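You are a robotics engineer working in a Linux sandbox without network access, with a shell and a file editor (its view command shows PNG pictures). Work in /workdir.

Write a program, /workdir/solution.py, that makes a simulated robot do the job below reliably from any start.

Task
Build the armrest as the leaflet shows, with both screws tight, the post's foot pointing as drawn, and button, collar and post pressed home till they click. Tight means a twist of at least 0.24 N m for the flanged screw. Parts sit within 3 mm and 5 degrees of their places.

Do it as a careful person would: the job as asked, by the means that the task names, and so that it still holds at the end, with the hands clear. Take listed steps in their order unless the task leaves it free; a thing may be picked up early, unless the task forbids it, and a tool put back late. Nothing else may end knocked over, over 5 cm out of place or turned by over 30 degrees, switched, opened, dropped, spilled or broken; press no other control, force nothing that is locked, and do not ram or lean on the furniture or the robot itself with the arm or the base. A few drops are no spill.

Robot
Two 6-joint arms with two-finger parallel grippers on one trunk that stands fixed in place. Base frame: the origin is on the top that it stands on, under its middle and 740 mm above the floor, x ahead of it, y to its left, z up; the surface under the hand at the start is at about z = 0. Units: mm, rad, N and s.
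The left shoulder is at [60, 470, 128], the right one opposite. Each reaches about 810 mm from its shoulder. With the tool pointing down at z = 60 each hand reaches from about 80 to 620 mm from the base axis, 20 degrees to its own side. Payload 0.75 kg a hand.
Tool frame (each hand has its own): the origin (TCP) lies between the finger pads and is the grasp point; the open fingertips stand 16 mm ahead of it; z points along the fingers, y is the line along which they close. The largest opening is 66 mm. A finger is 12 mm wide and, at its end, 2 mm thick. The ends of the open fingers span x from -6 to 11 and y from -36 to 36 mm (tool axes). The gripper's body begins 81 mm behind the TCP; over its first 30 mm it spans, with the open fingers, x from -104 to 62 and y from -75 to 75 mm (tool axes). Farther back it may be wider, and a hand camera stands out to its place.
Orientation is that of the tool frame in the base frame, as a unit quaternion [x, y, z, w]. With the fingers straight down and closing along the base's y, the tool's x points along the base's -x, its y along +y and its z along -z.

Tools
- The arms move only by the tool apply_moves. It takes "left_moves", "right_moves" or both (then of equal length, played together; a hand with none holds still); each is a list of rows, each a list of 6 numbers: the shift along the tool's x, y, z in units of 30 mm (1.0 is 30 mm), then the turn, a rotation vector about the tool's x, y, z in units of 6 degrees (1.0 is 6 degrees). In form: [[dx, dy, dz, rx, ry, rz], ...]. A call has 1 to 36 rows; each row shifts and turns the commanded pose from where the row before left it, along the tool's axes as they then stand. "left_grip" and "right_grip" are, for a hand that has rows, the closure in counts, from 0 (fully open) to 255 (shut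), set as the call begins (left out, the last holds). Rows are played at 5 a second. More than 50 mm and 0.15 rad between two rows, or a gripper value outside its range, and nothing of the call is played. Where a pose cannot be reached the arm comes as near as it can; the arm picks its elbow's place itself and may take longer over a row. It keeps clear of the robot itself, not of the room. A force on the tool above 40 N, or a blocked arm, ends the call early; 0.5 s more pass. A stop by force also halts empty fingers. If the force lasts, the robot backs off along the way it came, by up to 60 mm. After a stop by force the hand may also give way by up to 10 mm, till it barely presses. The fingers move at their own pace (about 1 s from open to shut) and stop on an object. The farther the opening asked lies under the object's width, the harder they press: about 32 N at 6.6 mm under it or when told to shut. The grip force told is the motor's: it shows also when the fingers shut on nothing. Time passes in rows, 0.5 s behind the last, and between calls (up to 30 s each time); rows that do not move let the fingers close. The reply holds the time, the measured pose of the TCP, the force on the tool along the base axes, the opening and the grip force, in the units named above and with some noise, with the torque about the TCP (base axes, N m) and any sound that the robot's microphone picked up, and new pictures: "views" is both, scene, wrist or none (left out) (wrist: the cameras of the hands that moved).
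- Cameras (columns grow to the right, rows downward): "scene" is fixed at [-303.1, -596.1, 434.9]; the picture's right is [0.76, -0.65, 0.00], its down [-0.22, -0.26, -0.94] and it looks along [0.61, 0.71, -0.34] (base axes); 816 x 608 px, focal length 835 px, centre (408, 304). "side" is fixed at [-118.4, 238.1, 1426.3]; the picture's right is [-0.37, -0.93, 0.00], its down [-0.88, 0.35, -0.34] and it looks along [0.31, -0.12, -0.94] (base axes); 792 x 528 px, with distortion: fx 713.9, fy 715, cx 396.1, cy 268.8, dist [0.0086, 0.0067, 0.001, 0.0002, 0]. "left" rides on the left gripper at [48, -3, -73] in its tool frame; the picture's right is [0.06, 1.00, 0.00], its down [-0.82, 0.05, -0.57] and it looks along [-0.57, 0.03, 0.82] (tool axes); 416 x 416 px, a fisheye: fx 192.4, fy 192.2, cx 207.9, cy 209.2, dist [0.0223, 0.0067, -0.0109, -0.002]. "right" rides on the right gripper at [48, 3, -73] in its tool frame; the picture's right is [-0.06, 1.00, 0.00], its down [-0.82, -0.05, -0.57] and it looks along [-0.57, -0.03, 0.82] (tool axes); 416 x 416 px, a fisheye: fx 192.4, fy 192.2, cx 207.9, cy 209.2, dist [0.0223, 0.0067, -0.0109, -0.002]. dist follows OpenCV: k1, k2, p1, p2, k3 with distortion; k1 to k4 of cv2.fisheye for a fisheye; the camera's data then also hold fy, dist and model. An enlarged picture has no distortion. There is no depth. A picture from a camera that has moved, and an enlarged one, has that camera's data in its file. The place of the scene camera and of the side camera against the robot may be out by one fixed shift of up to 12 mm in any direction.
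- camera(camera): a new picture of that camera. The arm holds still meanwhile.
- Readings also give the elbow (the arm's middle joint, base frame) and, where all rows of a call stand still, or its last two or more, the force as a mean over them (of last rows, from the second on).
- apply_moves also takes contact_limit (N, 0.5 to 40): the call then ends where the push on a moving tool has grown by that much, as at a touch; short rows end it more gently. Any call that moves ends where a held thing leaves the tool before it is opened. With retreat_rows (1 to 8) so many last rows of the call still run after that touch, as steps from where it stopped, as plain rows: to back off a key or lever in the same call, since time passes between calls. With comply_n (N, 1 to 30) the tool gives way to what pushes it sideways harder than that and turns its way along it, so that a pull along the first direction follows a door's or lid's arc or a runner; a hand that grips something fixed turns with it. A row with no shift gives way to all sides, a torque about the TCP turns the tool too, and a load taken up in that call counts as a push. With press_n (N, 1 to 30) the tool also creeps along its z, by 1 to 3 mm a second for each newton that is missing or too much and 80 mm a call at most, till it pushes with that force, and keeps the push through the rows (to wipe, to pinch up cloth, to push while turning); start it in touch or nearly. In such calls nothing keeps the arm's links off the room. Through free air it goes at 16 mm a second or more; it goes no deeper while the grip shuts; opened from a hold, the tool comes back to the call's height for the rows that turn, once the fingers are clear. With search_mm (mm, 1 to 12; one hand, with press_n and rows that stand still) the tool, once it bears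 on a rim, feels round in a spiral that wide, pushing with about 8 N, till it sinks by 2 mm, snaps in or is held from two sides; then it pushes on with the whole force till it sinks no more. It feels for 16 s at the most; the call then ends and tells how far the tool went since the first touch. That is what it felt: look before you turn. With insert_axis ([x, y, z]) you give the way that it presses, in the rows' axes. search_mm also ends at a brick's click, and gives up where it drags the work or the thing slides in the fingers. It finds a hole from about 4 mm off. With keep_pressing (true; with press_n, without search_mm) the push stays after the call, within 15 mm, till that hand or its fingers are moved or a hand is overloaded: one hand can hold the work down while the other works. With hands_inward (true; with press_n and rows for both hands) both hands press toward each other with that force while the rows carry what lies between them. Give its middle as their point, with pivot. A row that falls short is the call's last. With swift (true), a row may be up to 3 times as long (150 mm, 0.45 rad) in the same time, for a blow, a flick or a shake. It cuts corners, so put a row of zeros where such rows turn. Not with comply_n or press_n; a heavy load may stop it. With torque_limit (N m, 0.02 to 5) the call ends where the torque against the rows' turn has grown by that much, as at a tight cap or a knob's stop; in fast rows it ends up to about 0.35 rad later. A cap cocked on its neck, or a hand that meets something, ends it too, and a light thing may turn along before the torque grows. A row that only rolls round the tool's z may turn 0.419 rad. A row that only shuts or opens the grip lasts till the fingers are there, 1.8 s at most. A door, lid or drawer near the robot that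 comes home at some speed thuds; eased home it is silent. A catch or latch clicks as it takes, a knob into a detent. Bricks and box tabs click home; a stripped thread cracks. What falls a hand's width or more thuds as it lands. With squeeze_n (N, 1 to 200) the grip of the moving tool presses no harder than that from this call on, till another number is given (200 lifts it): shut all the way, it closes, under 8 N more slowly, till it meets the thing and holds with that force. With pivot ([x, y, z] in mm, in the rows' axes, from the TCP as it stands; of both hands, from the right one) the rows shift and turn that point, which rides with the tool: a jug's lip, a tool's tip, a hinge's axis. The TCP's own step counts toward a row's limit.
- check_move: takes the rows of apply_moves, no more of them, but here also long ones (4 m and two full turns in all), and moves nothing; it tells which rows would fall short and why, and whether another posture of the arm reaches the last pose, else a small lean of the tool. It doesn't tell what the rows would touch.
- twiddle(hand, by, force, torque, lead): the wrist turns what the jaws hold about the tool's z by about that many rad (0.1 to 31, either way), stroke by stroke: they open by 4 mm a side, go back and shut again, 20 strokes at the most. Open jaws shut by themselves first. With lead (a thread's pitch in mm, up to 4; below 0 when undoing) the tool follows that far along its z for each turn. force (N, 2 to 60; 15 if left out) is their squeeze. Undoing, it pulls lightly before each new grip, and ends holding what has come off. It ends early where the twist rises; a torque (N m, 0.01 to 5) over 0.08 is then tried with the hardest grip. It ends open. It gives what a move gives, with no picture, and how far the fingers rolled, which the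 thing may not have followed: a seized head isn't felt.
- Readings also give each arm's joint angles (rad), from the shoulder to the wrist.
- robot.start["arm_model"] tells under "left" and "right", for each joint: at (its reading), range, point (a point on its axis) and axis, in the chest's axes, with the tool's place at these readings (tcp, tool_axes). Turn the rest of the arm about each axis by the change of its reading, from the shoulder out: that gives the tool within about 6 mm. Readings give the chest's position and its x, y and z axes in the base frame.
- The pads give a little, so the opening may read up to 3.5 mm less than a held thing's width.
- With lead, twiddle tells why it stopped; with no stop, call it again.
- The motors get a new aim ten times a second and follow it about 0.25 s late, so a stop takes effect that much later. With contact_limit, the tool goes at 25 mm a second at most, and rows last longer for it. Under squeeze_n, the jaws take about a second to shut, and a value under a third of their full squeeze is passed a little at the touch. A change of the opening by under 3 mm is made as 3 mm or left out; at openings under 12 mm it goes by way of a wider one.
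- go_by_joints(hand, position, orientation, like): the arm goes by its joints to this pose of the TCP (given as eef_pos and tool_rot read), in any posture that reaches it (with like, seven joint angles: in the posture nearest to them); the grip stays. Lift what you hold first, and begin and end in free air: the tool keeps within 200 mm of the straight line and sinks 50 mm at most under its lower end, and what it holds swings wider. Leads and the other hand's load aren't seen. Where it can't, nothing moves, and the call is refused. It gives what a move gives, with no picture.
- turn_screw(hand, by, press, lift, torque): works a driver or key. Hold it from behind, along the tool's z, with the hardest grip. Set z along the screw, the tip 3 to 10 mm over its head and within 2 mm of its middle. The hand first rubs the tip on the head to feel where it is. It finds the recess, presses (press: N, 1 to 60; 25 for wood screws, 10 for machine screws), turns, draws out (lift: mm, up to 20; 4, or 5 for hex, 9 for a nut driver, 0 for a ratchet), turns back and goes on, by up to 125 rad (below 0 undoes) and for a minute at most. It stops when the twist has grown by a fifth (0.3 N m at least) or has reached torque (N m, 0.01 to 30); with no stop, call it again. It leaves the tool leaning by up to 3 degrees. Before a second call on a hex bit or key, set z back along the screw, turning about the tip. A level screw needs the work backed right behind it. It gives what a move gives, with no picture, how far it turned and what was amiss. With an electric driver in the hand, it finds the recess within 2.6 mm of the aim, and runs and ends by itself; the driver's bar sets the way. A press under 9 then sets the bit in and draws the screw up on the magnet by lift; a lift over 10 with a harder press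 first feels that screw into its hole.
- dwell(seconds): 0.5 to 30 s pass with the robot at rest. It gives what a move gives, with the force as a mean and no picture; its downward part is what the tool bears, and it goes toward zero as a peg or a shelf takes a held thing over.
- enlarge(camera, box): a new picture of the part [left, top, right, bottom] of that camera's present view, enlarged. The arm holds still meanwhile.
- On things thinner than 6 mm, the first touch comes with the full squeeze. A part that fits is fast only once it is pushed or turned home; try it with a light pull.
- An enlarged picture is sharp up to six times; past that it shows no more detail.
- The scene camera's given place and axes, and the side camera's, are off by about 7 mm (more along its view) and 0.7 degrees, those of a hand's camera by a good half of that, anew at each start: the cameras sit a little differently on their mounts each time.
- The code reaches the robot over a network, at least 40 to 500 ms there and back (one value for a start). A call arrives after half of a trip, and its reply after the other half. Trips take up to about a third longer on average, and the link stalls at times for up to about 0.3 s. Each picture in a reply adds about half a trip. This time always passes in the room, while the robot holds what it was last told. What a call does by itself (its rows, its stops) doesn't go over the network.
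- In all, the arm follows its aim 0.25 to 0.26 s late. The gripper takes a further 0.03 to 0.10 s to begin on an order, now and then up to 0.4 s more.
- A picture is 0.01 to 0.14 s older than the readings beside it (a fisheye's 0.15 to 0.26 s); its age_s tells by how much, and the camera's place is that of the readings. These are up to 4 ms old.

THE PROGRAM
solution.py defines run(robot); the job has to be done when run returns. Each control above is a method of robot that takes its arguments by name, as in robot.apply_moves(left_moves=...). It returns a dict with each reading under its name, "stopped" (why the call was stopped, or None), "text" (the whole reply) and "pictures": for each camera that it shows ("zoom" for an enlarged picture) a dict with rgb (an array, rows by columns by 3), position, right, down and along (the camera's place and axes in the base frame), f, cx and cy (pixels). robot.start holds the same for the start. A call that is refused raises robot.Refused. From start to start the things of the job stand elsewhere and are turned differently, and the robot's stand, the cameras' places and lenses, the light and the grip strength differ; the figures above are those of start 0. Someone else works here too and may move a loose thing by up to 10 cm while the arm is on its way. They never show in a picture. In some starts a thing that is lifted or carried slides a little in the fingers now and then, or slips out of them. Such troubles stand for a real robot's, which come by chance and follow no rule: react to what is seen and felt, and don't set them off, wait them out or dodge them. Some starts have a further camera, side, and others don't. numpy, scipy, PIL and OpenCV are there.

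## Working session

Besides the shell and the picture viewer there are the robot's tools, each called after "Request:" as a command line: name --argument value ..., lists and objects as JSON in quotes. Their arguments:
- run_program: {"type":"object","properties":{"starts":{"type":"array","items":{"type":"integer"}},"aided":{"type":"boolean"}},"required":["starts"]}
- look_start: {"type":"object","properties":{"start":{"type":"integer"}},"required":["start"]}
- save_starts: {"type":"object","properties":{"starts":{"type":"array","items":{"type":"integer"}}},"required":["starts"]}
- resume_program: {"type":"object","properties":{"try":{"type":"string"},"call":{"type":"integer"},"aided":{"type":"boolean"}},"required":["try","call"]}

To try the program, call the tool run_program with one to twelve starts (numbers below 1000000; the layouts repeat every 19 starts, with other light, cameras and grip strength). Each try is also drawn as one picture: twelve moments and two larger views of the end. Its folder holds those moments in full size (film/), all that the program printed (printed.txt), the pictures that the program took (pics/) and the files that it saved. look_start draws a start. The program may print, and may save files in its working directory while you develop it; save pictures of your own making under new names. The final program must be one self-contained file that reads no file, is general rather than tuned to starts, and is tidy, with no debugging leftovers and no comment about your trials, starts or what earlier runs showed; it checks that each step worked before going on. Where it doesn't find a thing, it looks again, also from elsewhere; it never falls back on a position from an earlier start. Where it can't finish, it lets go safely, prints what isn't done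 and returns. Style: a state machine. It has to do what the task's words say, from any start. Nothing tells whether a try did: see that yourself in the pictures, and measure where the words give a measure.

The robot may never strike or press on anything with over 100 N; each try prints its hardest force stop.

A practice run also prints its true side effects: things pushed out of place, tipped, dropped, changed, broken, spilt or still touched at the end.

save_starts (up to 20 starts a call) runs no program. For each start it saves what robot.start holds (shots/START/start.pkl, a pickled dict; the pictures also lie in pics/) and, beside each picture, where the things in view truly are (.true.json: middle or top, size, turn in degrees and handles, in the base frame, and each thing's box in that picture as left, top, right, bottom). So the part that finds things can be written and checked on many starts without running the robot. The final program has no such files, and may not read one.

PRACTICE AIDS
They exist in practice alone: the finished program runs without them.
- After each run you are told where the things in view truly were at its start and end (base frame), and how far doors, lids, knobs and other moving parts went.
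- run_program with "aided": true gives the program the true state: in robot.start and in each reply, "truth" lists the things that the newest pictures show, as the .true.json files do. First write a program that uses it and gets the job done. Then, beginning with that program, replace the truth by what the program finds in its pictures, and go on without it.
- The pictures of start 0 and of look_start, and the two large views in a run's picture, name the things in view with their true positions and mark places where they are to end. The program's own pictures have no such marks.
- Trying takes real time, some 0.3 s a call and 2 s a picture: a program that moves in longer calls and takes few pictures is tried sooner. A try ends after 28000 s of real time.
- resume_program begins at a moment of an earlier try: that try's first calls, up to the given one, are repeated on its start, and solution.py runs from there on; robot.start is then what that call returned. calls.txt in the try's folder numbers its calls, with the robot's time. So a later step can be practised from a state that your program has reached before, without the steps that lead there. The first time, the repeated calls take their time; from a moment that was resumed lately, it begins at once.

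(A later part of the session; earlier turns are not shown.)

```bash
cd /workdir/dev; cat m_screw.py m_job.py
```

```text
from m_work import *


# ---------------------------------------------------------------------------
# The screws: run down with the fingers, tightened with the screwdriver
# ---------------------------------------------------------------------------
class Screwer(Fitter):
    NOSE = vec(0, 0, TIP[2])        # where the axis of the wrist's roll passes between the fingertips
    STROKE = 0.85                   # how far the wrist rolls to either side; the tower allows no more
    SQUEEZE = 24                    # with this grip the handle slips at about 0.5 N m, and spares the thread
    TIGHT = 0.45                    # read twice running, or well passed once, this shows that twist despite friction

    def run_down(self, screw):
        """Turns a screw by its head, stroke by stroke, till it sinks no more."""
        side = np.sign(apply(inv(self.pad.T), screw.middle)[1])
        hand = self.hands[int(side < 0)]
        axes = self.pad.T[:3, :3] @ about(EZ, -90 * side) @ DOWN

        def grasp():
            return pose(apply(screw.T, (0, 0, 13)) + TIP[2] * EZ, axes)

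        above = Planner(self, hand).joints(shifted(grasp(), 22 * EZ))
        if above is None:
            raise Trouble("the screw is out of reach")
        self.travel(hand, above, 32)
        self.look(hand, (screw.middle, 120), (screw.middle, 22))
        heights, start = [], screw.T[2, 3]
        for _ in range(6):
            self.refit(hand, screw, 2.0)
            hand.move(hand.over(grasp(), self.NOSE, 5), 6, opening=18)
            hand.settle(grasp(), self.NOSE, 0.5, (0.8, 0.8, 3), height=4, within=2)
            hand.lower(apply(grasp(), self.NOSE)[2] - 1, self.NOSE, 4)
            self.strokes(hand, heights)
            screw.T[2, 3] = max(self.SEATED, start - (heights[0] - heights[-1] if heights else 0))
            hand.pause(opening=32)
            hand.move(shifted(grasp(), 22 * EZ), 6, free=False)
            hand.take_aim()
            hand.pause()
            hand.picture(screw.middle, 22)
            if self.bottomed(heights):
                break
        self.refit(hand, screw, 2.0)

    def bottomed(self, heights):
        """Whether the fingertips' heights on the flange show that turning gains nothing more."""
        def gain(strokes):
            return heights[-strokes - 1] - heights[-1] if len(heights) > strokes else math.inf

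        return gain(10) < 0.6 or (gain(3) < 0.3 and heights[0] - heights[-1] > 5.0)

    def strokes(self, hand, heights):
        """A few strokes with the fingertips resting on the flange, lifting them for the way back."""
        first, last = hand.aim[5] - self.STROKE, hand.aim[5] + self.STROKE
        centre, roll = apply(hand.T, self.NOSE), np.eye(6)[5]
        try:
            for _ in range(9):
                up, down = hand.aim.copy(), hand.aim.copy()
                up[1] = hand.aim_for(hand.sunk(-4, TIP), -1)[1]
                down[1], down[5] = hand.aim_for(hand.sunk(10, TIP), 1)[1], first
                hand.send([hand.aim, up, up + (first - up[5]) * roll, down, down], opening=18, free=False)
                heights.append(apply(hand.chain.forward(hand.q), self.NOSE)[2])
                if self.bottomed(heights) or np.linalg.norm((apply(hand.T, self.NOSE) - centre)[:2]) > 2.2:
                    return
                hand.send([down, down + (last - first) * roll], opening=0, free=False)
                self.note("stroke", hand, heights[-1], apply(hand.T, self.NOSE) - centre, hand.force, hand.torque[2], hand.opening)
        except Stopped:
            hand.pause(opening=18)

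    def stand_driver(self, hand, tip, turn, near=None):
        """Joint angles that stand the held screwdriver on a point, turned by `turn`, and how far it then leans.

        The wrist lies on its side, so that its pitch joint does most of the turning."""
        chain, middle = hand.chain, heading(tip - hand.chain.shoulder)
        low, high = (chain.limits + np.outer((0.015, 0.1, 0, 0.1, 0.1, 0.1), (1, -1))).T
        low[2] = chain.crank + 0.2 + max(0, -hand.calibration.x[2])
        front = hand.hold[2, :3] * (1, 1, 0)

        def errors(q):
            driver = hand.calibration.forward(q) @ hand.hold
            twist = heading(turn_onto(driver[:3, 2], EZ) @ driver[:3, :3] @ front)
            return np.r_[(driver[:3, 3] - tip) / 0.1, driver[:2, 2] / 0.035, wrapped(math.radians(twist - middle - turn)) / 0.005,
                         (q[3] - math.pi / 2) / (0.01 + 0.2 * math.tanh(1.5 * q[4] ** 2))]

        near = vec(math.radians(middle), 0.4, 1.4, math.pi / 2, turn / 45, math.pi / 2) if near is None else near
        q = optimize.least_squares(errors, np.clip(near, low + 1e-4, high - 1e-4), bounds=(low, high), ftol=1e-4, max_nfev=40).x
        driver = hand.calibration.forward(q) @ hand.hold
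        return q, angle(driver[:3, 2], EZ) + 10 * np.linalg.norm(driver[:3, 3] - tip)

    def swing(self, hand, tip, turns):
        """Joint angles and leans of the screwdriver along these turns."""
        found = [(None, 0)]
        for turn in turns:
            found.append(self.stand_driver(hand, tip, turn, found[-1][0]))
        return zip(*found[1:])

    def best_turns(self, hand, tip):
        """The turns of a clockwise swing that reaches the cross's next slot, with as little lean as can be."""
        turns, room = np.arange(85, -66, -5), Planner(self, hand).room
        leans = [lean + 99 * (room.clearance(np.r_[placed_balls(hand.calibration.forward(q), hand_balls(34)), arm_balls(hand, q)]) < 2)
                 for q, lean in zip(*self.swing(hand, tip, turns))]
        options = [(max(leans[first:first + count]) + 0.03 * abs(turns[first] - 55) + extra, first, count)
                   for count, extra in ((22, 0), (21, 4)) for first in range(len(turns) - count + 1)]
        cost, first, count = min(options)
        self.note("turns", hand, turns[first], turns[first + count - 1], cost)
        if cost > 25:
            raise Trouble("the screwdriver cannot be turned on this screw")
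        return turns[first:first + count]

    def tighten(self, hand, screw):
        """Turns a screw with the held screwdriver, swing by swing, till it meets the full twist."""
        def head(height):
            return apply(screw.T, (0, 0, 16 + height))

        def start(height):
            q, lean = self.stand_driver(hand, head(height), turns[0])
            if lean > 22:
                raise Trouble("the screwdriver has shifted too far in the fingers")
            return q

        turns = self.best_turns(hand, head(0))
        self.travel(hand, start(25))
        hand.pause(opening=0, squeeze_n=self.SQUEEZE)
        self.look(hand, (head(40), 120), (head(14), 30))
        self.sight_tip(hand, screw)
        for _ in range(32):
            hand.glide([hand.sunk(-7, hand.hold[:3, 3], start(0))], 8)
            hand.pause()
            hand.picture(head(4), 22)
            self.sight_tip(hand, screw)
            hand.settle(hand.calibration.forward(start(0)), hand.hold[:3, 3], 0.8, 2.5, height=5, within=2.5)
            hand.lower(head(-8)[2], hand.hold[:3, 3])
            self.feel_depth(hand, head(-1.5)[2], 6)
            tight, way_back = self.turn(hand, next(self.swing(hand, head(-1.5), turns)))
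            hand.relax()
            hand.rise(head(4)[2], hand.hold[:3, 3])
            hand.glide([hand.sunk(-11, hand.hold[:3, 3], q) for q in way_back], 26)
            if tight:
                hand.glide([start(25)], 8, opening=0, squeeze_n=200)
                return
            screw.T[2, 3] = max(self.SEATED, screw.T[2, 3] - 0.25)
        raise Trouble("the screw does not get tight")

    def sight_tip(self, hand, screw):
        if not self.still_holds(hand):
            raise Trouble("the screwdriver slipped out of the fingers")
        self.refit(hand, screw)
        if not self.measure_hold(hand):
            raise Trouble("the screwdriver's tip is not to be seen")
        if angle(hand.hold[:3, 2], hand.source.grasp.tool[2, :3]) > 9:
            raise Trouble("the screwdriver has swung in the fingers")

    def turn(self, hand, path):
        """One swing with the bit pressed into the recess, or as much of it as it takes to meet the full twist.

        Tells whether that happened, and the way back."""
        point, ways, press, last = hand.hold[:3, 3], [np.zeros(6)], 10.0, 0.0
        for a, b in zip(path, path[1:]):
            ways.append(np.clip(ways[-1] + 5 * (b - a) / hand.band(b)[1], -1, 1))
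        for rows in np.array_split(np.arange(len(path)), 7):
            hand.send([hand.bearing(path[k], ways[k], point, press) for k in rows], free=False)
            self.note("turn", hand, rows[-1], apply(hand.T, point), hand.force, hand.torque, hand.opening)
            if hand.torque[2] > self.TIGHT + 0.2 * (last < self.TIGHT):
                return True, path[rows[-1]::-1]
            press, last = np.clip(press + 0.5 * (10 - hand.force[2]), 2, 18), hand.torque[2]
        return False, path[::-1]
from m_screw import *


# ---------------------------------------------------------------------------
# The job as a state machine
# ---------------------------------------------------------------------------
class State(enum.Enum):
    SURVEY = "finding the parts"
    ARRANGE = "laying the parts within reach"
    PLATE = "laying the plate over the studs"
    SLEEVE = "setting the sleeve over the studs"
    INSERT = "setting the screws in"
    RUN_DOWN = "running the screws down"
    TIGHTEN = "tightening the screws"
    STOW = "putting the screwdriver back"
    SPRING = "setting the spring in"
    BUTTON = "pressing the button home"
    COLLAR = "pressing the collar home"
    POST = "pressing the post home"
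    CLEAR = "taking the hands clear"
    DONE = "done"


class Job(Screwer):
    TRIES = 12      # troubles in one state before the job is given up

    def __init__(self, robot):
        super().__init__(robot)
        self.state = State.SURVEY
        self.troubles = collections.Counter()
        self.tight = []

    def run(self):
        with contextlib.suppress(Overdue):
            while self.state is not State.DONE and self.troubles[self.state] < self.TRIES:
                self.step()
        if self.state is State.DONE:
            print("The armrest is built.")
            return
        self.deadline = self.clock + 300
        if self.jig is not None:
            with contextlib.suppress(Trouble, Overdue):
                self.recover()
                self.do_clear()
        states = list(State)
        print("Not done:", "; ".join(state.value for state in states[states.index(self.state):-1]))

    def step(self):
        try:
            self.attempt = None
            self.state = getattr(self, "do_" + self.state.name.lower())()
            self.note("state", None, self.state.name)
        except Trouble as trouble:
            print(f"{self.state.value}: {trouble}")
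            self.troubles[self.state] += 1
            if self.attempt:
                self.attempt.hand.mishaps[self.attempt.grasp] += 1.5
            self.recover()

    def recover(self):
        """Frees both hands and sets down what they still hold."""
        for hand in self.hands if self.jig is not None else ():
            for attempt in range(4):
                try:
                    self.free(hand, anywhere=attempt == 3)
                    break
                except Trouble as trouble:
                    print(f"freeing the {hand.side} hand: {trouble}")

    def free(self, hand, anywhere):
        hand.relax()
        if self.still_holds(hand) and hand.held.fixed:
            self.release(hand, hand.opening + 9)
        elif not hand.held and (hand.opening < 15 or hand.squeeze > 8):
            hand.pause(opening=max(15, hand.opening + 10))
        self.retreat(hand)
        if hand.held and anywhere:
            self.let_go(hand)
        elif hand.held:
            self.put_back(hand)

    # -- the states; each returns the next one ---------------------------------
    def do_survey(self):
        pictures = self.robot.start["pictures"]
        if self.troubles[self.state]:
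            for hand in self.hands:
                hand.move(hand.T @ pose((10, 0, -12), about(EZ, 12)))
            pictures = {name: self.call("camera", camera=name)["pictures"][name] for name in pictures}
        self.search(self.find_fixtures(pictures))
        return State.ARRANGE

    def do_arrange(self):
        if self.troubles[self.state] < 2:
            if self.missing():
                self.move_aside(self.post)
            self.pair_screws()
            for thing in list(self.seats)[2:]:
                self.keep_in_reach(thing)
        return State.PLATE

    def pair_screws(self):
        """The screws are alike, so each is meant for the stud on its own side."""
        right, left = self.screws
        if all(screw.T is not None and not screw.fixed for screw in self.screws) and right.middle[1] > left.middle[1]:
            right.T, left.T = left.T, right.T

    def do_plate(self):
        self.find_studs()
        self.mount(self.plate)
        return State.SLEEVE

    def do_sleeve(self):
        self.find_studs()
        self.mount(self.sleeve)
        return State.INSERT

    def do_insert(self):
        self.pair_screws()
        for screw in self.screws:
            self.mount(screw)
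        return State.RUN_DOWN

    def do_run_down(self):
        for screw in self.screws:
            self.run_down(screw)
        return State.TIGHTEN

    def do_tighten(self):
        hand = self.fetch(self.driver, {self.hands[1]: dict.fromkeys(DRIVING, 0)})
        for screw in self.screws:
            if screw not in self.tight:
                self.tighten(hand, screw)
                self.tight.append(screw)
        return State.STOW

    def do_stow(self):
        hand = self.hands[1]
        if hand.held:
            self.put_back(hand)
        self.search()
        if self.driver.T is not None and self.stowed():
            return State.SPRING
        self.troubles[State.STOW] += 1
        self.fetch(self.driver, {hand: dict.fromkeys(DRIVER.grasps, 0)})
        return State.STOW

    def stowed(self):
        return np.linalg.norm(self.driver.middle - apply(self.home, DRIVER.middle)) < 35 and angle(self.driver.T[:3, 2], self.home[:3, 2]) < 18

    def do_spring(self):
        self.mount(self.spring)
        return State.BUTTON

    def do_button(self):
        self.mount(self.button)
        return State.COLLAR

    def do_collar(self):
        self.mount(self.collar)
        self.collar.T = COLLAR.nearest(self.collar.T, self.sleeve.T)
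        return State.POST

    def do_post(self):
        self.mount(self.post)
        return State.CLEAR

    def do_clear(self):
        for hand in self.hands:
            self.park(hand)
        return State.DONE


def run(robot):
    Job(robot).run()
```

```bash
cd /workdir/dev; cat m_hand.py
```

```text
from m_kin import *
from m_shapes import *


# ---------------------------------------------------------------------------
# One arm: where its tool truly is, and moving it there against the joints' friction
# ---------------------------------------------------------------------------
class Trouble(Exception):
    """A step did not work."""


class Overdue(Exception):
    """The job has taken too long to go on with."""


class Stopped(Trouble):
    """The robot ended a move early."""


class Calibration:
    """Maps joint readings to the tool's true pose, learnt from sightings of the jig.

    Unknowns: joint offsets, sag of three joints, shift and turn of the base, twist of the tool."""
    PRIOR = np.r_[np.radians([1, 1.5, 1.5, 3, 3, 4]), np.radians([0.4, 0.4, 0.8]), 15, 15, 3, math.radians(1),
                  1.5, 1, 1, np.radians([0.5, 0.5, 1])]
    UNEXPLAINED = np.diag(np.r_[0.5, 0.5, 0.5, np.radians([0.15, 0.15, 0.15])] ** 2)

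    def __init__(self, chain):
        self.chain = chain
        self.x = np.zeros(len(self.PRIOR))
        self.cov = np.diag(self.PRIOR ** 2)
        self.sightings = []
        self.rest = (np.zeros(6), np.zeros(6))      # joints and unexplained twist of the last sighting

    def loads(self, q):
        """Rough weight moments on shoulder, elbow and wrist pitch, each up to about 1."""
        fore = math.sin(q[1] + q[2])
        hand = math.cos(q[1] + q[2]) * math.cos(q[3]) * math.sin(q[4]) + fore * math.cos(q[4])
        pitch = math.cos(q[1] + q[2]) * math.sin(q[4]) + fore * math.cos(q[3]) * math.cos(q[4])
        loads = np.zeros((6, 3))
        loads[1, 0] = 0.55 * math.sin(q[1] + self.chain.crank) + 0.35 * fore + 0.1 * hand
        loads[2, 1] = 0.8 * fore + 0.2 * hand
        loads[4, 2] = pitch
        return loads

    def bend(self, q):
        return self.x[:6] + self.loads(q) @ self.x[6:9]

    def ends(self):
        return pose(self.x[9:12], rot_z(self.x[12])), pose(self.x[13:16], rot(self.x[16:19]))

    def modelled(self, q):
        base, tool = self.ends()
        return base @ self.chain.forward(q + self.bend(q)) @ tool

    def leftover(self, q):
        return self.rest[1] * math.exp(-np.linalg.norm(q - self.rest[0]) / 0.6)

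    def forward(self, q):
        return nudged(self.modelled(q), self.leftover(q))

    def inverse(self, T, near, margin=0.02):
        base, tool = self.ends()
        q = near
        for _ in range(3):
            bent = self.chain.inverse(inv(base) @ nudged(T, -self.leftover(q)) @ inv(tool), near + self.bend(near), -0.12)
            if bent is None:
                return None
            q = bent - self.bend(q)
        return q if self.chain.allows(q, margin) else None

    def slopes(self, q):
        T, J = self.modelled(q), self.chain.jacobian(q + self.bend(q))
        tool = np.kron(np.eye(2), T[:3, :3])
        return np.c_[J, J @ self.loads(q), np.eye(6)[:, :3], np.r_[cross(EZ, T[:3, 3]), EZ], tool]

    def doubt(self, q):
        """Covariance of the tool's pose."""
        A = self.slopes(q)
        return A @ self.cov @ A.T + 2 * self.UNEXPLAINED

    def learn(self, q, T, cov):
        """Takes in that the tool was seen at T with these readings."""
        self.sightings = [s for s in self.sightings if np.abs(s[0] - q).max() > 0.04][-50:] + [(q.copy(), T, cov)]
        for _ in range(3):
            H = np.diag(self.PRIOR ** -2.0)
            g = -H @ self.x
            for joints, seen, noise in self.sightings:
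                A, r = self.slopes(joints), gap(seen, self.modelled(joints))
                W = np.linalg.inv(noise + self.UNEXPLAINED)
                W = W / max(1, math.sqrt(r @ W @ r) / 4) if len(self.sightings) > 3 else W
                H, g = H + A.T @ W @ A, g + A.T @ W @ r
            self.x = self.x + np.linalg.solve(H, g)
        self.cov = np.linalg.inv(H)
        self.rest = (q.copy(), self.UNEXPLAINED @ np.linalg.solve(self.UNEXPLAINED + cov, gap(T, self.modelled(q))))


class Hand:
    FRICTION = vec(1.5, 2, 2, 3, 5, 3.5) * 1e-3       # how far an aim leads a sliding joint
    DRAG = vec(0, 26, 5, 0, 0, 0) * 1e-3              # how much farther under its full weight
    SAG = vec(0, 34, 4, 0, 0, 0) * 1e-3               # how far that weight pulls it off its aim
    JERK = vec(1.3, 2.5, 3, 3.5, 3.5, 3) * 1e-3       # how unevenly a joint breaks loose
    STIFFNESS = vec(100, 340, 380, 65, 90, 15) * 1e3  # N mm per rad
    OPEN = 66.0

    def __init__(self, cell, side):
        self.cell, self.side = cell, side
        start = cell.robot.start
        self.chain = Chain(start["arm_model"][side], vec(*start["chest position"]).round())
        self.calibration = Calibration(self.chain)
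        self.read(start)
        self.aim = self.q.copy()            # the commanded joint angles
        self.adrift = True                  # whether the robot's own aim may differ from them
        self.bias = np.zeros(6)             # what has been learnt beyond SAG
        self.roughness = np.ones(6)         # and as a factor on the friction
        self.mount = inv(self.chain.forward(self.q)) @ View(start["pictures"][side]).told
        self.told_mount = self.mount.copy()
        self.views = []                     # pictures taken since the last move
        self.held = None                    # the thing in the fingers
        self.hold = None                    # its pose in the tool's frame
        self.felt = False                   # whether a touch has told its height in the fingers
        self.source = None                  # the stance in which it was taken
        self.mishaps = collections.Counter()    # what speaks against grasps that have gone wrong

    # -- readings ----------------------------------------------------------
    def read(self, reply):
        self.readings = list(reply[self.side + "_joint angles"])
        q = np.array(self.readings)[Chain.JOINTS] * self.chain.signs
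        told = pose(reply[self.side + "_eef_pos"], Rotation.from_quat(reply[self.side + "_tool_rot"]).as_matrix())
        J, weights = self.chain.jacobian(q), vec(0.15, 0.15, 0.15, 1e-3, 1e-3, 1e-3) ** -2
        H = (J.T * weights) @ J + np.eye(6) / 6e-4 ** 2
        self.q = q + np.linalg.solve(H, (J.T * weights) @ gap(told, self.chain.forward(q)))
        self.opening = reply[self.side + "_gripper_width"]
        self.squeeze = reply[self.side + "_gripper_force"]
        self.force = vec(*reply.get(self.side + "_mean force", reply[self.side + "_force"]))
        self.torque = vec(*reply[self.side + "_wrist_torque"])

    @property
    def T(self):
        return self.calibration.forward(self.q)

    @property
    def touching(self):
        return self.force[2] > 7

    def joints_for(self, T, near=None, margin=0.02):
        return self.calibration.inverse(T, self.q if near is None else near, margin)

    def balls(self, opening):
        """Balls that fill the gripper and its load, in the tool's frame."""
        balls = hand_balls(int(round(opening)))
        if self.held:
            points = apply(self.hold, self.held.kind.points)
            balls = np.r_[balls, np.c_[points, np.ones(len(points))]]
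        return balls

    # -- moving ------------------------------------------------------------
    def closure(self, opening):
        return int(np.clip(round(255 * (1 - opening / self.OPEN)), 0, 255))

    def band(self, q):
        """Middle and half width of the range of aims, less the readings, in which the joints stay put."""
        weight, sag = self.calibration.loads(q).sum(1), 0.0
        if self.held:
            sag = self.held.kind.weight * self.slopes(q, apply(self.hold, self.held.kind.middle))[2] / self.STIFFNESS
        return self.bias - self.SAG * weight + sag, self.roughness * (self.FRICTION + self.DRAG * np.abs(weight)) + 0.6 * np.abs(sag) * (self.DRAG > 0)

    def aim_for(self, q, way):
        """The aim that brings the joints to rest at q, coming from below (way 1) or from above (way -1)."""
        lead, friction = self.band(q)
        return q + lead + way * friction

    def way(self):
        """Where in their bands the joints stand: -1 and 1 are the edges."""
        lead, friction = self.band(self.q)
        return (self.aim - self.q - lead) / friction

    def send(self, aims, opening=None, free=True, **options):
        """Commands these joint angles, a row each. `free` says that the tool touches nothing."""
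        if opening is not None:
            options[self.side + "_grip"] = self.closure(opening)
        before, aims = self.q, self.bridged(aims)
        self.views = []
        for first in range(0, len(aims), 36):
            poses = [self.chain.forward(aim) for aim in [self.aim] + aims[first:first + 36]]
            steps = [inv(a) @ b for a, b in zip(poses, poses[1:])]
            rows = [np.r_[step[:3, 3] / 30, np.degrees(rotvec(step[:3, :3])) / 6].round(7).tolist() for step in steps]
            reply = self.cell.call("apply_moves", **{self.side + "_moves": rows}, **options)
            self.aim = aims[first + len(rows) - 1].copy()
            short = any("out of reach" in key for key in reply)
            if reply["stopped"] or short:
                self.aim, self.adrift = self.q.copy(), True
                if short:
                    self.take_aim()
                raise Stopped(f"the {self.side} hand was stopped: {reply['stopped'] or 'out of reach'}")
        if free and not self.touching:
            last = aims[-1] - aims[-4] if len(aims) > 3 else self.q - before
            sliding = (np.abs(self.q - before) > 3e-3) & (np.abs(last) > 1e-3)
            way = self.way()
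            expected = np.where(sliding, np.sign(last), np.clip(way, -1, 1))
            self.bias += (0.65 if len(aims) > 5 else 0.45) * (way - expected) * self.band(self.q)[1]
            self.roughness = np.clip(self.roughness + 0.1 * np.clip((way - expected) * expected, -1, 1), 0.6, 1.7)

    def take_aim(self):
        """Rows are relative, so after a stop the robot is told once where to stand."""
        if self.adrift:
            aim, T = self.q.copy(), self.chain.forward(self.q)
            self.cell.call("go_by_joints", hand=self.side, position=T[:3, 3].tolist(), like=self.readings,
                           orientation=Rotation.from_matrix(T[:3, :3]).as_quat().tolist())
            self.aim, self.adrift, self.views = aim, False, []

    def glide(self, path, pace=40.0, **options):
        """Runs through joint angles at `pace` mm a row at the most, easing in and out."""
        points = [self.q] + list(path)
        steps = [np.zeros(6)] + [b - a for a, b in zip(points, points[1:])]
        poses = [self.chain.forward(q) for q in points]
        lengths = [0.0]
        for a, b, step in zip(poses, poses[1:], steps[1:]):
            far, turn = apart(a, b)
            lengths.append(lengths[-1] + max(far / pace, turn / min(7.5, 0.4 * pace), np.abs(step).max() / 0.2, 1e-6))
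        count = max(1, math.ceil(lengths[-1] + min(2.0, lengths[-1])))
        speeds = np.minimum(1, 0.36 * np.minimum(np.arange(count) + 1.5, count - np.arange(count)))
        marks = np.cumsum(speeds) / speeds.sum() * lengths[-1]
        aims, way, last = [], np.clip(self.way(), -1, 1), self.q
        for q in np.array([np.interp(marks, lengths, column) for column in np.array(points).T]).T:
            way = np.clip(way + 5 * (q - last) / self.band(q)[1], -1, 1)
            aims.append(self.aim_for(q, way))
            last = q
        self.send(aims, **options)

    def bridged(self, aims):
        """The aims with rows put in where a step would be too long, or would cut a corner at the straight wrist."""
        out, last = [], self.aim
        for aim in aims:
            step = aim - last
            far, turn = apart(self.chain.forward(last), self.chain.forward(aim))
            count = max(far / 47, turn / (8.2 if np.abs(step[:5]).max() > 1e-9 else 23.6), 1e-6)
            if last[4] * aim[4] < 0.02:
                count = max(count, math.sqrt(abs(step[4]) * np.abs(step[:4]).max() / 0.003))
            out += list(np.linspace(last, aim, math.ceil(count) + 1)[1:])
            last = aim
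        return out

    def line(self, T, start=None):
        """Joint angles along the straight way to a pose, or None."""
        q = self.q if start is None else start
        origin = self.calibration.forward(q)
        d = gap(T, origin)
        count = math.ceil(max(np.linalg.norm(d[:3]) / 15, np.linalg.norm(d[3:]) / 0.1, 1e-6))
        path = []
        for k in range(count):
            following = self.joints_for(nudged(origin, d * (k + 1) / count), q)
            if following is None or np.abs(following - q).max() > 0.6:
                return None
            q = following
            path.append(q)
        return path

    def move(self, T, pace=12.0, **options):
        path = self.line(T)
        if path is None:
            raise Trouble(f"the {self.side} hand cannot move there in a line")
        self.glide(path, pace, **options)

    def back_off(self, distance):
        """Draws the tool back along its fingers, or lifts it where the arm cannot do that."""
        paths = (self.line(self.T @ pose(-share * distance * EZ)) for share in (1, 0.6))
        self.glide(next((path for path in paths if path), [self.sunk(-distance, TIP)]), 10)

    def pause(self, rows=1, **options):
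        self.send([self.aim] * rows, free=False, **options)

    def step_joints(self, change, rows=1, **options):
        """A small change of some joints, with their friction taken up first."""
        goal = self.aim_for(self.q + change, np.sign(change))
        goal = np.where(change > 0, np.maximum(goal, self.aim + change / 2), np.minimum(goal, self.aim + change / 2))
        goal = np.where(change == 0, self.aim, goal)
        self.send([goal - change * k / rows for k in reversed(range(rows))], **options)

    def sunk(self, depth, point, q=None):
        """The joints after the shoulder alone has lowered a point of the tool by this much."""
        q = (self.q if q is None else q).copy()
        height = apply(self.calibration.forward(q), point)[2] - depth
        for _ in range(2):
            where = apply(self.calibration.forward(q), point)
            q[1] += (where[2] - height) / ((where - self.chain.shoulder) @ rot_z(q[0])[:, 0])
        return q

    def over(self, T, point, height):
        """The pose from which the shoulder alone lowers the tool onto T."""
        q = self.joints_for(T)
        if q is None:
            raise Trouble(f"the {self.side} hand cannot reach that far")
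        return self.calibration.forward(self.sunk(-height, point, q))

    def settle(self, T, point, across, degrees, height=0.0, within=1.5, tries=8):
        """Edges about till a point of the tool, `height` over its goal, would sink onto the goal."""
        allowed = np.r_[across, across, within, np.radians(np.ones(3) * degrees)]
        for attempt in range(tries + 1):
            above = apply(self.T, point)[2] - apply(T, point)[2]
            landing = self.calibration.forward(self.sunk(above, point))
            error = gap(T @ pose(point), landing @ pose(point))
            error[2] = max(height - above, 2.5) if self.touching else height - above
            error /= allowed
            worst = max(math.hypot(*error[:2]), *np.abs(error[2:]))
            if worst < 1 or attempt == tries:
                return worst
            J = self.slopes(self.q, point)
            J[[0, 1, 3, 4, 5]] -= np.outer(J[[0, 1, 3, 4, 5], 1], J[2] / J[2, 1])
            J /= allowed[:, None]
            best = (np.inf, None)
            for chosen in (np.flatnonzero([n >> j & 1 for j in range(6)]) for n in range(1, 64)):
                A = J[:, chosen]
                change = np.linalg.solve(A.T @ A + np.eye(len(chosen)) * 100, A.T @ error)
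                cost = ((error - A @ change) ** 2).sum() + 0.35 * ((A * self.JERK[chosen]) ** 2).sum()
                if cost < best[0]:
                    best = (cost, chosen, change)
            change = np.zeros(6)
            change[best[1]] = best[2]
            self.step_joints(change, rows=2 if np.abs(change).max() > 0.012 else 1)

    def lower(self, height, point, force=6.0, tries=6):
        """Sinks a point of the tool to a height, or till the push is `force`; tells how much is left."""
        for _ in range(tries):
            left = apply(self.T, point)[2] - height
            if left < 0.5 or self.force[2] > force:
                break
            change = self.sunk(max(left, 1.5), point) - self.q
            self.step_joints(change, rows=math.ceil(left / 4), free=False)
        return apply(self.T, point)[2] - height

    def rise(self, height, point):
        """Lifts a point of the tool at least to a height."""
        for _ in range(4):
            left = height - apply(self.T, point)[2]
            if left > 0:
                self.step_joints(self.sunk(-left - 2, point) - self.q, rows=math.ceil(left / 8), free=False)

    def slopes(self, q, point):
        """The Jacobian of a point of the tool."""
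        J = self.chain.jacobian(q + self.calibration.bend(q))
        J[:3] += cross(J[3:].T, self.calibration.forward(q)[:3, :3] @ point).T
        return J

    def bearing(self, q, way, point, force):
        """The aim for a point of the tool to push down with this force at these joint angles."""
        way = np.where(np.arange(6) == 1, 1, way)
        return self.aim_for(q, way) - force * self.slopes(q, point)[2] / self.STIFFNESS

    def push(self, point, force):
        """One step toward the reading of a point of the tool that pushes straight down with this force."""
        felt = self.slopes(self.q, np.zeros(3)).T @ np.r_[self.force, 1e3 * self.torque]
        goal = self.aim + 0.55 * (felt - force * self.slopes(self.q, point)[2]) / self.STIFFNESS
        self.send([goal], free=False)

    def rub(self, point, radius):
        """Circles a point of the tool that bears on something, so that it can slip into a mouth."""
        used = vec(1, 0, 0.6, 1, 1, 0)
        inverse = used[:, None] * np.linalg.pinv(self.slopes(self.q, point)[:3] * used, rcond=0.05)
        changes = [inverse @ (radius * math.cos(a), radius * math.sin(a), 0) for a in np.arange(10) * math.pi / 4]
        friction = self.band(self.q)[1]
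        aims = [self.aim + change + np.clip(3 * change, -friction, friction) for change in changes]
        self.send(aims + [self.aim], free=False)

    def relax(self):
        self.send([self.aim_for(self.q, 0)], free=False)

    # -- seeing ------------------------------------------------------------
    def picture(self, point=None, radius=None):
        """A picture of the hand's camera: all that it sees, or a ball round a point."""
        if point is None:
            view = View(self.cell.call("camera", camera=self.side)["pictures"][self.side])
        else:
            wide = self.cell.lens[self.side]
            wide.T = self.T @ self.mount
            far = np.linalg.norm(point - wide.T[:3, 3])
            half = np.clip(wide.f * math.atan2(radius, far), wide.width / 12, wide.width / 3.4)
            middle = np.clip(wide.project(point) + 0.5, half, wide.width - half)
            box = np.r_[middle - half, middle + half].tolist()
            view = View(self.cell.call("enlarge", camera=self.side, box=box)["pictures"]["zoom"])
        self.mask_fingers(view)
        self.views.append(view)
        self.refresh()
        return view

    def refresh(self):
        for view in self.views:
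            view.T = self.T @ self.mount

    def mask_fingers(self, view, grow=0.8):
        view.T = self.mount.copy()
        view.unmasked = view.valid.copy()
        mask = np.zeros_like(view.valid)
        corners = np.r_[FINGER_OUTLINE, FINGER_OUTLINE[:1]]
        outline = np.concatenate([np.linspace(a, b, 8) for a, b in zip(corners, corners[1:])])
        for s in (1, -1):
            pixels = view.project(TIP + (outline + (0, self.opening / 2, 0)) * (1, s, 1))
            cv2.fillPoly(mask, [np.clip(pixels, -2e4, 2e4).round().astype(np.int32)], 1)
        size = 2 * math.ceil(grow * view.f / 90) + 3
        rays = view.rays(np.stack(np.meshgrid(np.arange(view.width), np.arange(view.height)), -1))
        view.valid[(cv2.dilate(mask, np.ones((size, size), np.uint8)) > 0) | (rays[..., 2] < -0.15 * rays[..., 0])] = 0

    def calibrate_mount(self):
        """Finds where the camera sits from how it sees the open fingertips; tells whether that worked."""
        view = self.picture(apply(self.T, (3, 0, 10)), 52)
        masked, view.valid, view.T = view.valid, view.unmasked, self.told_mount
        fingers, best = finger_shape(self.opening), Fit(np.eye(4))
        for depth in np.arange(-15, 16, 2.5):
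            start = search_shape(view, fingers, pose(depth * self.told_mount[:3, 2]), 45, blur=2.5)[1]
            fit = fit_shape([view], fingers, pose(start[:3, 3]), spread(6, 0.3), reach=(10, 6, 3, 2), centre=np.eye(4))
            best = max(best, fit, key=lambda f: f.share - 0.2 * f.rms)
        view.valid, view._edge_maps = masked, {}
        if best.share > 0.92:
            self.mount = inv(best.T) @ self.told_mount
        self.views.remove(view)
        self.cell.note("mount", self, best.share, best.p)
        return best.share > 0.92
```

```bash
cd /workdir/dev; cat m_work.py m_move.py m_cell.py
```

```text
from m_skill import *


# ---------------------------------------------------------------------------
# Fitting: setting a part into its place and pressing it home
# ---------------------------------------------------------------------------
class Seat:
    """Where a part goes, in the frame of the thing that takes it.

    Its underside meets that thing at height `mouth`, with `play` mm and `twist` degrees to spare, and
    is let go `short` of its place. `spots` (x, radius) are what to look at in lining it up.
    `landing` is the way to a flat beside a shallow mouth, on which the part can feel the mouth's height."""

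    def __init__(self, base, T, mouth, play, spots, twist=1.5, short=0.0, entry=8.0, landing=None, snaps=False):
        self.base, self.local, self.play, self.spots = base, T, play, spots
        self.twist, self.short, self.landing, self.snaps = twist, short, landing, snaps
        self.depth = mouth - T[2, 3]
        self.entry = min(self.depth - short, entry)     # how far the part is lowered to see whether it goes in

    @property
    def T(self):
        return self.base.T @ self.local

    def at(self, height):
        """The part's pose with its underside at this height over the mouth."""
        return self.T @ pose((self.depth + height) * EZ)


class Fitter(Handler):
    LOOSE, SEATED = 44.4, 38.4      # heights of a screw's tip on the thread's start and when it is home

    def __init__(self, robot):
        super().__init__(robot)
        across, holes = about(EZ, -90), ((STUD, 34), (-STUD, 34))
        self.seats = {
            self.plate: Seat(self.pad, pose(PAD_TOP * EZ, across), STUD_TOP, 0.6, holes, twist=0.4, short=5.0),
            self.sleeve: Seat(self.pad, pose((PAD_TOP + 4) * EZ, across), STUD_TOP, 0.6, holes, twist=0.4),
            **{screw: Seat(self.pad, pose((0, y, self.LOOSE)), STUD_TOP, 0.6, ((0, 20),), short=1.5, landing=-12 * EX)
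               for screw, y in zip(self.screws, (-STUD, STUD))},
            self.spring: Seat(self.sleeve, pose((BOSS, 0, 9)), BOSS_TOP, 0.7, ((0, 26),), short=4.5, entry=10),
            self.button: Seat(self.sleeve, pose((BOSS, 0, 17.3)), BOSS_TOP, 0.6, ((0, 30),), snaps=True),
            self.collar: Seat(self.sleeve, pose((0, 0, 88.5)), TOWER_TOP, 0.7, ((0, 52),), snaps=True),
            self.post: Seat(self.collar, pose((0, 0, -80)), 17, 1.0, ((0, 52),), snaps=True)}

    @contextlib.contextmanager
    def foreseen(self, thing):
        """The bench as it will be at this part's turn: earlier parts in their seats, later ones cleared away."""
        now, parts = {part: part.T for part in self.seats}, list(self.seats)
        for part in parts:
            if part is not thing:
                part.T = self.seats[part].T if parts.index(part) < parts.index(thing) else None
        try:
            yield
        finally:
            for part, T in now.items():
                part.T = T

    def keep_in_reach(self, thing):
        """Moves a part that could no longer be taken once the sleeve's tower stands beside it."""
        for _ in range(3):
            with self.foreseen(thing):
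                offers, tower = self.offers(self.leaves(thing)), Thing(SLEEVE, self.sleeve.T)
                if thing.T is None or self.best_take(thing, thing.T, offers) or self.plan_shift(thing, thing.T, offers):
                    return
            self.rearrange(thing, offers, tower)

    def leaves(self, thing):
        """For each hand and grasp, the stance in which it leaves the thing in its seat."""
        seat = self.seats[thing]
        places = thing.kind.alike(seat.at(seat.short - seat.depth))
        return {hand: Planner(self, hand, thing).stances(places, lift=seat.depth - seat.short + 28, plays=self.SNUG)
                for hand in self.hands}

    @staticmethod
    def offers(leaves):
        return {hand: {grasp: 1.5 * stance.cost for grasp, stance in found.items()} for hand, found in leaves.items()}

    def mount(self, thing):
        """Brings a part into its seat. One that is down but has not clicked is pressed on from above."""
        seat = self.seats[thing]
        if not thing.fixed:
            self.set_in(thing, seat)
        if seat.snaps and not self.clicked():
            try:
                self.press_down(thing)
            finally:
                thing.fixed = self.clicked()
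        if not thing.fixed:
            raise Trouble(f"the {thing.kind.name} did not click home")

    def set_in(self, thing, seat):
        """Fetches a part, sets it into its seat and sees that it is there."""
        leaves = self.leaves(thing)
        hand = self.fetch(thing, self.offers(leaves))
        leave = leaves[hand][hand.source.grasp]
        self.note("leave", hand, angle(leave.T[:3, 2], -EZ), leave.cost, leave.opening)
        self.travel(hand, leave.lifted)
        self.heard.clear()
        try:
            self.enter(hand, seat)
            self.slide(hand, seat)
            if seat.snaps:
                self.press(hand, hand.hold[:3, 3], 34, seat.T[2, 3] - 5)
        finally:
            thing.fixed = seat.snaps and self.clicked()
        self.release(hand, leave.opening)
        self.confirm(hand, thing, seat)

    def study(self, hand, seat, wide=False):
        """Sees the held part and its seat in the same pictures."""
        if not self.still_holds(hand):
            raise Trouble("the part slipped out of the fingers")
        above = (self.where(hand.held)[2, 3] - seat.at(0)[2, 3]) / 2
        spots = [(apply(seat.at(above + min(hand.held.kind.middle[2], 10)), (x, 0, 0)), radius + above) for x, radius in seat.spots]
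        if wide:
            self.look(hand, (seat.at(0)[:3, 3], 120), *spots)
        else:
            hand.pause()
            for spot in spots:
                hand.picture(*spot)
        self.refit(hand, seat.base)
        if not self.measure_hold(hand):
            raise Trouble(f"the {hand.held.kind.name} does not sit in the fingers as it should")
        T = self.tool_for(hand, seat.at(seat.short - seat.depth))
        if Planner(self, hand).room.clearance(placed_balls(T, hand_balls(round(hand.opening)))) < -2:
            raise Trouble(f"the {hand.held.kind.name} has shifted too far in the fingers")
        return self.tool_for(hand, seat.at(0)), hand.hold[:3, 3]

    def enter(self, hand, seat):
        """Lines the held part up and lowers it into the mouth of its seat."""
        T, point = self.study(hand, seat, wide=True)
        hand.move(hand.over(T, point, 6), 6)
        hand.settle(T, point, 2, 2, height=6, within=3, tries=3)
        T, point = self.study(hand, seat)
        mouth = seat.at(0)[2, 3]
        if seat.landing is not None:
            hand.move(hand.over(shifted(T, seat.landing), point, 5), 6)
            hand.lower(mouth - 6, point)
            self.feel_depth(hand, mouth)
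            hand.rise(mouth + 4, point)
            T, point = self.tool_for(hand, seat.at(0)), hand.hold[:3, 3]
            hand.move(hand.over(T, point, 5), 6)
        for attempt in range(7):
            aside = about(EZ, 120 * attempt) @ EX * (attempt > 2)
            hand.settle(shifted(T, aside), point, seat.play, (1.2, 1.2, seat.twist), height=5, within=2.5)
            left = hand.lower(mouth - seat.entry, point)
            self.note("lowered", hand, left, hand.force, apply(hand.T, point) - seat.at(0)[:3, 3])
            if left > seat.entry / 3 and math.dist(apply(hand.T, point)[:2], apply(T, point)[:2] + aside[:2]) < 1.35:
                hand.rub(point, 1.5)
                left = hand.lower(mouth - seat.entry, point)
                self.note("rubbed", hand, left, hand.force, apply(hand.T, point) - seat.at(0)[:3, 3])
            if left <= seat.entry / 3:
                return
            if not hand.felt:
                self.feel_depth(hand, mouth - 0.4)
            hand.rise(mouth + 3, hand.hold[:3, 3])
            T, point = self.study(hand, seat)
        raise Trouble(f"the {hand.held.kind.name} does not go in")

    def feel_depth(self, hand, height, most=4.0):
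        """A touch at a known height tells how far along the camera's line of sight the held part is."""
        place = hand.T @ hand.hold
        sight = unit(place[:3, 3] - (hand.T @ hand.mount)[:3, 3])
        self.note("felt", hand, height - place[2, 3], hand.force)
        hand.hold = inv(hand.T) @ shifted(place, sight * np.clip(height - place[2, 3], -most, most) / min(sight[2], -0.5))
        hand.felt = True

    def slide(self, hand, seat):
        """Takes the held part straight down till it is at its seat or meets resistance."""
        start = hand.T
        left = (start @ hand.hold)[2, 3] - seat.T[2, 3] - seat.short
        for travel in np.linspace(0, left, math.ceil(max(left - 1, 0) / 14) + 1)[1:]:
            if hand.force[2] < 12 and not (seat.snaps and self.clicked()):
                hand.move(shifted(start, -travel * EZ), 4, free=False)
                self.note("slid", hand, (hand.T @ hand.hold)[2, 3] - seat.T[2, 3], hand.force)

    def press(self, hand, point, most, floor):
        """Pushes a point of the tool down, harder and harder, till it clicks or the point passes the floor."""
        for force in np.minimum(np.arange(10, most + 20, 4), most):
            if not self.clicked() and apply(hand.T, point)[2] > floor:
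                hand.push(point, force)
                self.note("pushed", hand, force, apply(hand.T, point), hand.force, hand.opening)
        hand.relax()

    def press_down(self, thing):
        """Presses on a part with both fingertips."""
        stance = self.best_take(thing, thing.T, {hand: dict.fromkeys(thing.kind.pushes, 0) for hand in self.hands}, plays=(0,))
        if stance is None:
            raise Trouble(f"no hand can press on the {thing.kind.name}")
        hand, top = stance.hand, apply(stance.T, TIP)
        self.travel(hand, stance.backed, stance.opening)
        self.look(hand, (top, 45))
        self.refit(hand, thing)
        T = thing.kind.nearest(thing.T, stance.place) @ stance.grasp.tool
        hand.move(hand.over(T, TIP, 8), 6)
        hand.settle(T, TIP, 1, 2, height=6, within=3)
        hand.lower(top[2] - 9, TIP)
        self.press(hand, TIP, 33, top[2] - 10)
        hand.back_off(Stance.BACK)

    def clicked(self):
        return any(word in sound for sound in self.heard for word in ("snap", "click"))

    def dull(self, view, thing):
        """Whether a steel part fails to stand out against the dark sleeve, whose holes have much its outline."""
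        if thing.kind.gleams is None:
            return False
        red = view.smooth[..., 0]
        light = sample(np.ascontiguousarray(red), view.project(apply(thing.T, thing.kind.gleams))[None])
        self.note("gleam", None, np.percentile(light, 70) / np.percentile(red, 40))
        return np.percentile(light, 70) < 1.5 * np.percentile(red, 40)

    def confirm(self, hand, thing, seat):
        """Sees, with the fingers off it, that a part is down in its seat."""
        kind = thing.kind
        thing.T = kind.nearest(seat.T, thing.T)
        self.look(hand, (thing.middle, kind.radius + 14))
        goal, prior = thing.T, spread((1.5, 1.5, 3), (2.5, 2.5, 1.5))
        fits = [self.match(hand, thing, shifted(goal, height * EZ), prior) for height in (0, 5, 11)]
        if seat.snaps and not thing.fixed:
            fits.append(self.match(hand, thing, shifted(goal, 5 * EZ), spread(2.5, (9, 9, 2), offset=thing.middle - goal[:3, 3])))
        fit = max(fits, key=lambda fit: fit.share - 0.01 * abs(fit.p[2] - goal[2, 3]))
        self.note("confirm", hand, thing, fit)
        thing.T = fit.T
        if (fit.share < 0.5 or self.dull(hand.views[-1], thing)) and not thing.fixed:
            thing.lose()
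            raise Trouble(f"the {kind.name} is not in its place")
        if (fit.p[2] - goal[2, 3] > (8 if seat.snaps else 3) or angle(fit.T[:3, 2], goal[:3, 2]) > 8) and not thing.fixed:
            raise Trouble(f"the {kind.name} is not down in its place")
        if self.turned_round(hand, thing):
            raise Trouble(f"the {kind.name} is the wrong way round")
        thing.T, thing.fixed = goal, True
        self.refit(hand, thing)
from m_find import *


# ---------------------------------------------------------------------------
# Going places and looking
# ---------------------------------------------------------------------------
class Mover(Cell):
    PARKED = {"left": pose((340, 380, 250), about(EZ, -20) @ DOWN), "right": pose((300, -430, 250), about(EZ, 20) @ DOWN)}

    def park(self, hand):
        if apart(hand.T, self.PARKED[hand.side])[0] > 40:
            self.drive(hand, hand.joints_for(self.PARKED[hand.side], Planner.POSTURE))

    def drive(self, hand, goal, opening=None):
        path = Planner(self, hand).route(goal, max(hand.opening, opening or 0))
        if path is None:
            raise Trouble(f"no free way for the {hand.side} hand")
        hand.take_aim()
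        hand.glide(path, 28 if hand.held else 42, opening=opening)

    def travel(self, hand, goal, opening=None):
        self.park(self.other(hand))
        self.drive(hand, goal, opening)

    def retreat(self, hand):
        """Lifts the hand, and what it holds, out of whatever it stands in."""
        planner = Planner(self, hand)
        for _ in range(7):
            if planner.margin(hand.q, hand.balls(hand.opening), planner.room) > 9:
                return
            path = None
            if hand.q[4] > 0.25:
                path = None if hand.held else hand.line(hand.T @ pose(-25 * EZ))
                path = path or hand.line(shifted(hand.T, 25 * EZ))
            hand.glide(path or [hand.sunk(-25, TIP)], 7, free=False)

    def look(self, hand, *spots):
        """A wide picture and close ones of (point, radius); the jig in them corrects the hand."""
        hand.pause()
        feet = [(*arm.chain.shoulder[:2], z, radius) for arm in self.hands for z, radius in ((10, 115), (100, 75))]
        hand.picture().mask_balls(np.r_[limb_balls(self.other(hand)), feet])
        for point, radius in spots:
            hand.picture(point, radius)
        return self.sight_jig(hand)

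    def glance(self, point, far, turn, slant=14, hands=None):
        """Looks at a point with the nearest hand that can; tells which one did."""
        for hand in hands or sorted(self.hands, key=lambda hand: np.linalg.norm(point - hand.chain.shoulder)):
            q = Planner(self, hand).vantage(point, far, turn if hand.side == "right" else -turn, slant)
            if q is not None:
                self.travel(hand, q, Hand.OPEN)
                self.look(hand, (point, 45) if far < 220 else (apply(self.jig, (-20, 0, 10)), 170))
                return hand
        return None

    def sight(self, view, skip=None):
        """The picture sorted by colour, with all known things in it accounted for."""
        sight = Sight(view)
        sight.explain(self.jig_shape, self.jig, self.jig_spots)
        for thing in self.things:
            if thing.T is not None and thing is not skip:
                sight.explain(thing.kind.shape, self.where(thing))
        sight.sort((50, -500), self.jig[:2, 3] + (140 if self.leaflet.T is None else 330, 560))
        return sight

    def match(self, hand, thing, centre, prior):
        """Fits a thing to the hand's closest pictures."""
        views = sorted(hand.views, key=lambda view: view.f)[-1 - (thing.kind.radius > 40):]
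        return best_fit(views, thing.kind.in_hand if thing is hand.held else thing.kind.shape, centre, prior, self.screens(thing))

    def refit(self, hand, thing, slack=1.5):
        """Measures a part of the armrest in the hand's present pictures, if they show enough of it."""
        fit = self.match(hand, thing, thing.T, spread((slack, slack, 0.1), (0.05, 0.05, slack / 3)))
        self.note("refit", hand, thing, fit)
        if fit.share > 0.5 and fit.count > 40:
            thing.T = fit.T
        return thing.T is fit.T
from m_plan import *


# ---------------------------------------------------------------------------
# The bench: the jig, the things on it and both hands
# ---------------------------------------------------------------------------
class Cell:
    def __init__(self, robot):
        self.robot = robot
        self.clock, self.deadline = 0.0, 2800.0     # seconds
        self.lens = {side: View(robot.start["pictures"][side]) for side in ("left", "right")}
        self.hands = [Hand(self, side) for side in ("left", "right")]
        self.jig_shape, self.jig_spots, self.wall_shape = jig_shape(), jig_spots_shape(), wall_shape()
        self.jig = None
        self.pad, self.leaflet = Thing(PAD, fixed=True), Thing(LEAFLET, fixed=True)
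        self.plate, self.driver, self.sleeve, self.post = Thing(PLATE), Thing(DRIVER), Thing(SLEEVE), Thing(POST)
        self.screws = [Thing(SCREW), Thing(SCREW)]
        self.spring, self.button, self.collar = Thing(SPRING), Thing(BUTTON), Thing(COLLAR)
        self.things = [Thing(STAND, np.eye(4), fixed=True), self.pad, self.leaflet, self.plate, self.driver, self.sleeve,
                       self.post, *self.screws, self.spring, self.button, self.collar]
        self.heard = []
        self.attempt = None     # the stance of the latest try at taking something
        self.home = None        # where the screwdriver lay when it was first taken

    def call(self, control, **arguments):
        if self.clock > self.deadline:
            raise Overdue
        try:
            reply = getattr(self.robot, control)(**arguments)
        except self.robot.Refused as refusal:
            raise Trouble(f"{control} was refused: {refusal}") from refusal
        self.clock = reply.get("time_s", self.clock + 1)
        if "left_eef_pos" in reply:
            for hand in self.hands:
                hand.read(reply)
        if "heard" in reply:
            self.heard.append(str(reply["heard"]))
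        return reply

    def other(self, hand):
        return self.hands[1 - self.hands.index(hand)]

    def where(self, thing):
        for hand in self.hands:
            if hand.held is thing:
                return hand.T @ hand.hold
        return thing.T

    def screens(self, skip=None):
        """What may hide an edge."""
        found = [(t.kind.shape, self.where(t), 1.0) for t in self.things if t is not skip and t.T is not None]
        return found if skip is self.jig_shape else found + [(self.jig_shape, self.jig, -0.6)]

    def fit_jig(self, hand, doubt):
        """The jig as the hand's present pictures show it, and what they alone tell of its pose."""
        prior, others, start = np.linalg.inv(4 * doubt), self.screens(self.jig_shape), self.jig
        views = sorted(hand.views, key=lambda view: view.f)
        if math.degrees(math.sqrt(np.trace(doubt[3:, 3:]))) < 0.9:
            start = fit_shape(views[:1], self.jig_shape, start, prior, others, (3, 2), self.jig).T
        else:
            start = search_shape(views[0], self.jig_shape, start, 36, others, turns=range(-8, 9, 2))[1]
            fits = []
            for tip in ((0, 0), (2.5, 0), (-2.5, 0), (0, 2.5), (0, -2.5)):
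                tipped = nudged(start, np.r_[0, 0, 0, np.radians(tip), 0])
                fits.append(fit_shape(views[:1], self.jig_shape, tipped, prior, others, (5, 4, 3, 2), self.jig))
            start = max(fits, key=lambda fit: fit.share - 0.3 * fit.rms).T
        fit = fit_shape(views, self.jig_shape, start, prior, others, (4, 2.5, 2), self.jig)
        return fit, np.linalg.inv(fit.cov) - prior + spread(100, 30)

    def sight_jig(self, hand):
        """Corrects the hand's calibration by the jig, if its present pictures show enough of it. Tells whether they did."""
        T = hand.T
        lever, doubt = carried(self.jig[:3, 3] - T[:3, 3]), hand.calibration.doubt(hand.q)
        fit, information = self.fit_jig(hand, lever @ doubt @ lever.T)
        self.note("jig", hand, fit.share, fit.count, gap(fit.T, self.jig) * (1, 1, 1, 57, 57, 57))
        if fit.share < 0.62 and fit.count > 60:
            wider = self.fit_jig(hand, lever @ (doubt + np.linalg.inv(spread(5, 1.2))) @ lever.T)
            self.note("jig wider", hand, wider[0].share, wider[0].count, gap(wider[0].T, self.jig) * (1, 1, 1, 57, 57, 57))
            if wider[0].share > fit.share + 0.15 and wider[0].count > 300:
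                fit, information = wider
        if fit.share < 0.55 or fit.count < (80 if hand.calibration.sightings else 400):
            return False
        error = np.linalg.solve(information, np.linalg.inv(fit.cov) @ gap(fit.T, self.jig))
        error = np.where(np.abs(error) < 2 * np.abs(gap(fit.T, self.jig)) + 1e-3, error, gap(fit.T, self.jig))
        back = np.linalg.inv(lever)
        hand.calibration.learn(hand.q, self.jig @ inv(nudged(self.jig, error)) @ T, 2 * back @ np.linalg.inv(information) @ back.T)
        hand.refresh()
        return True
```

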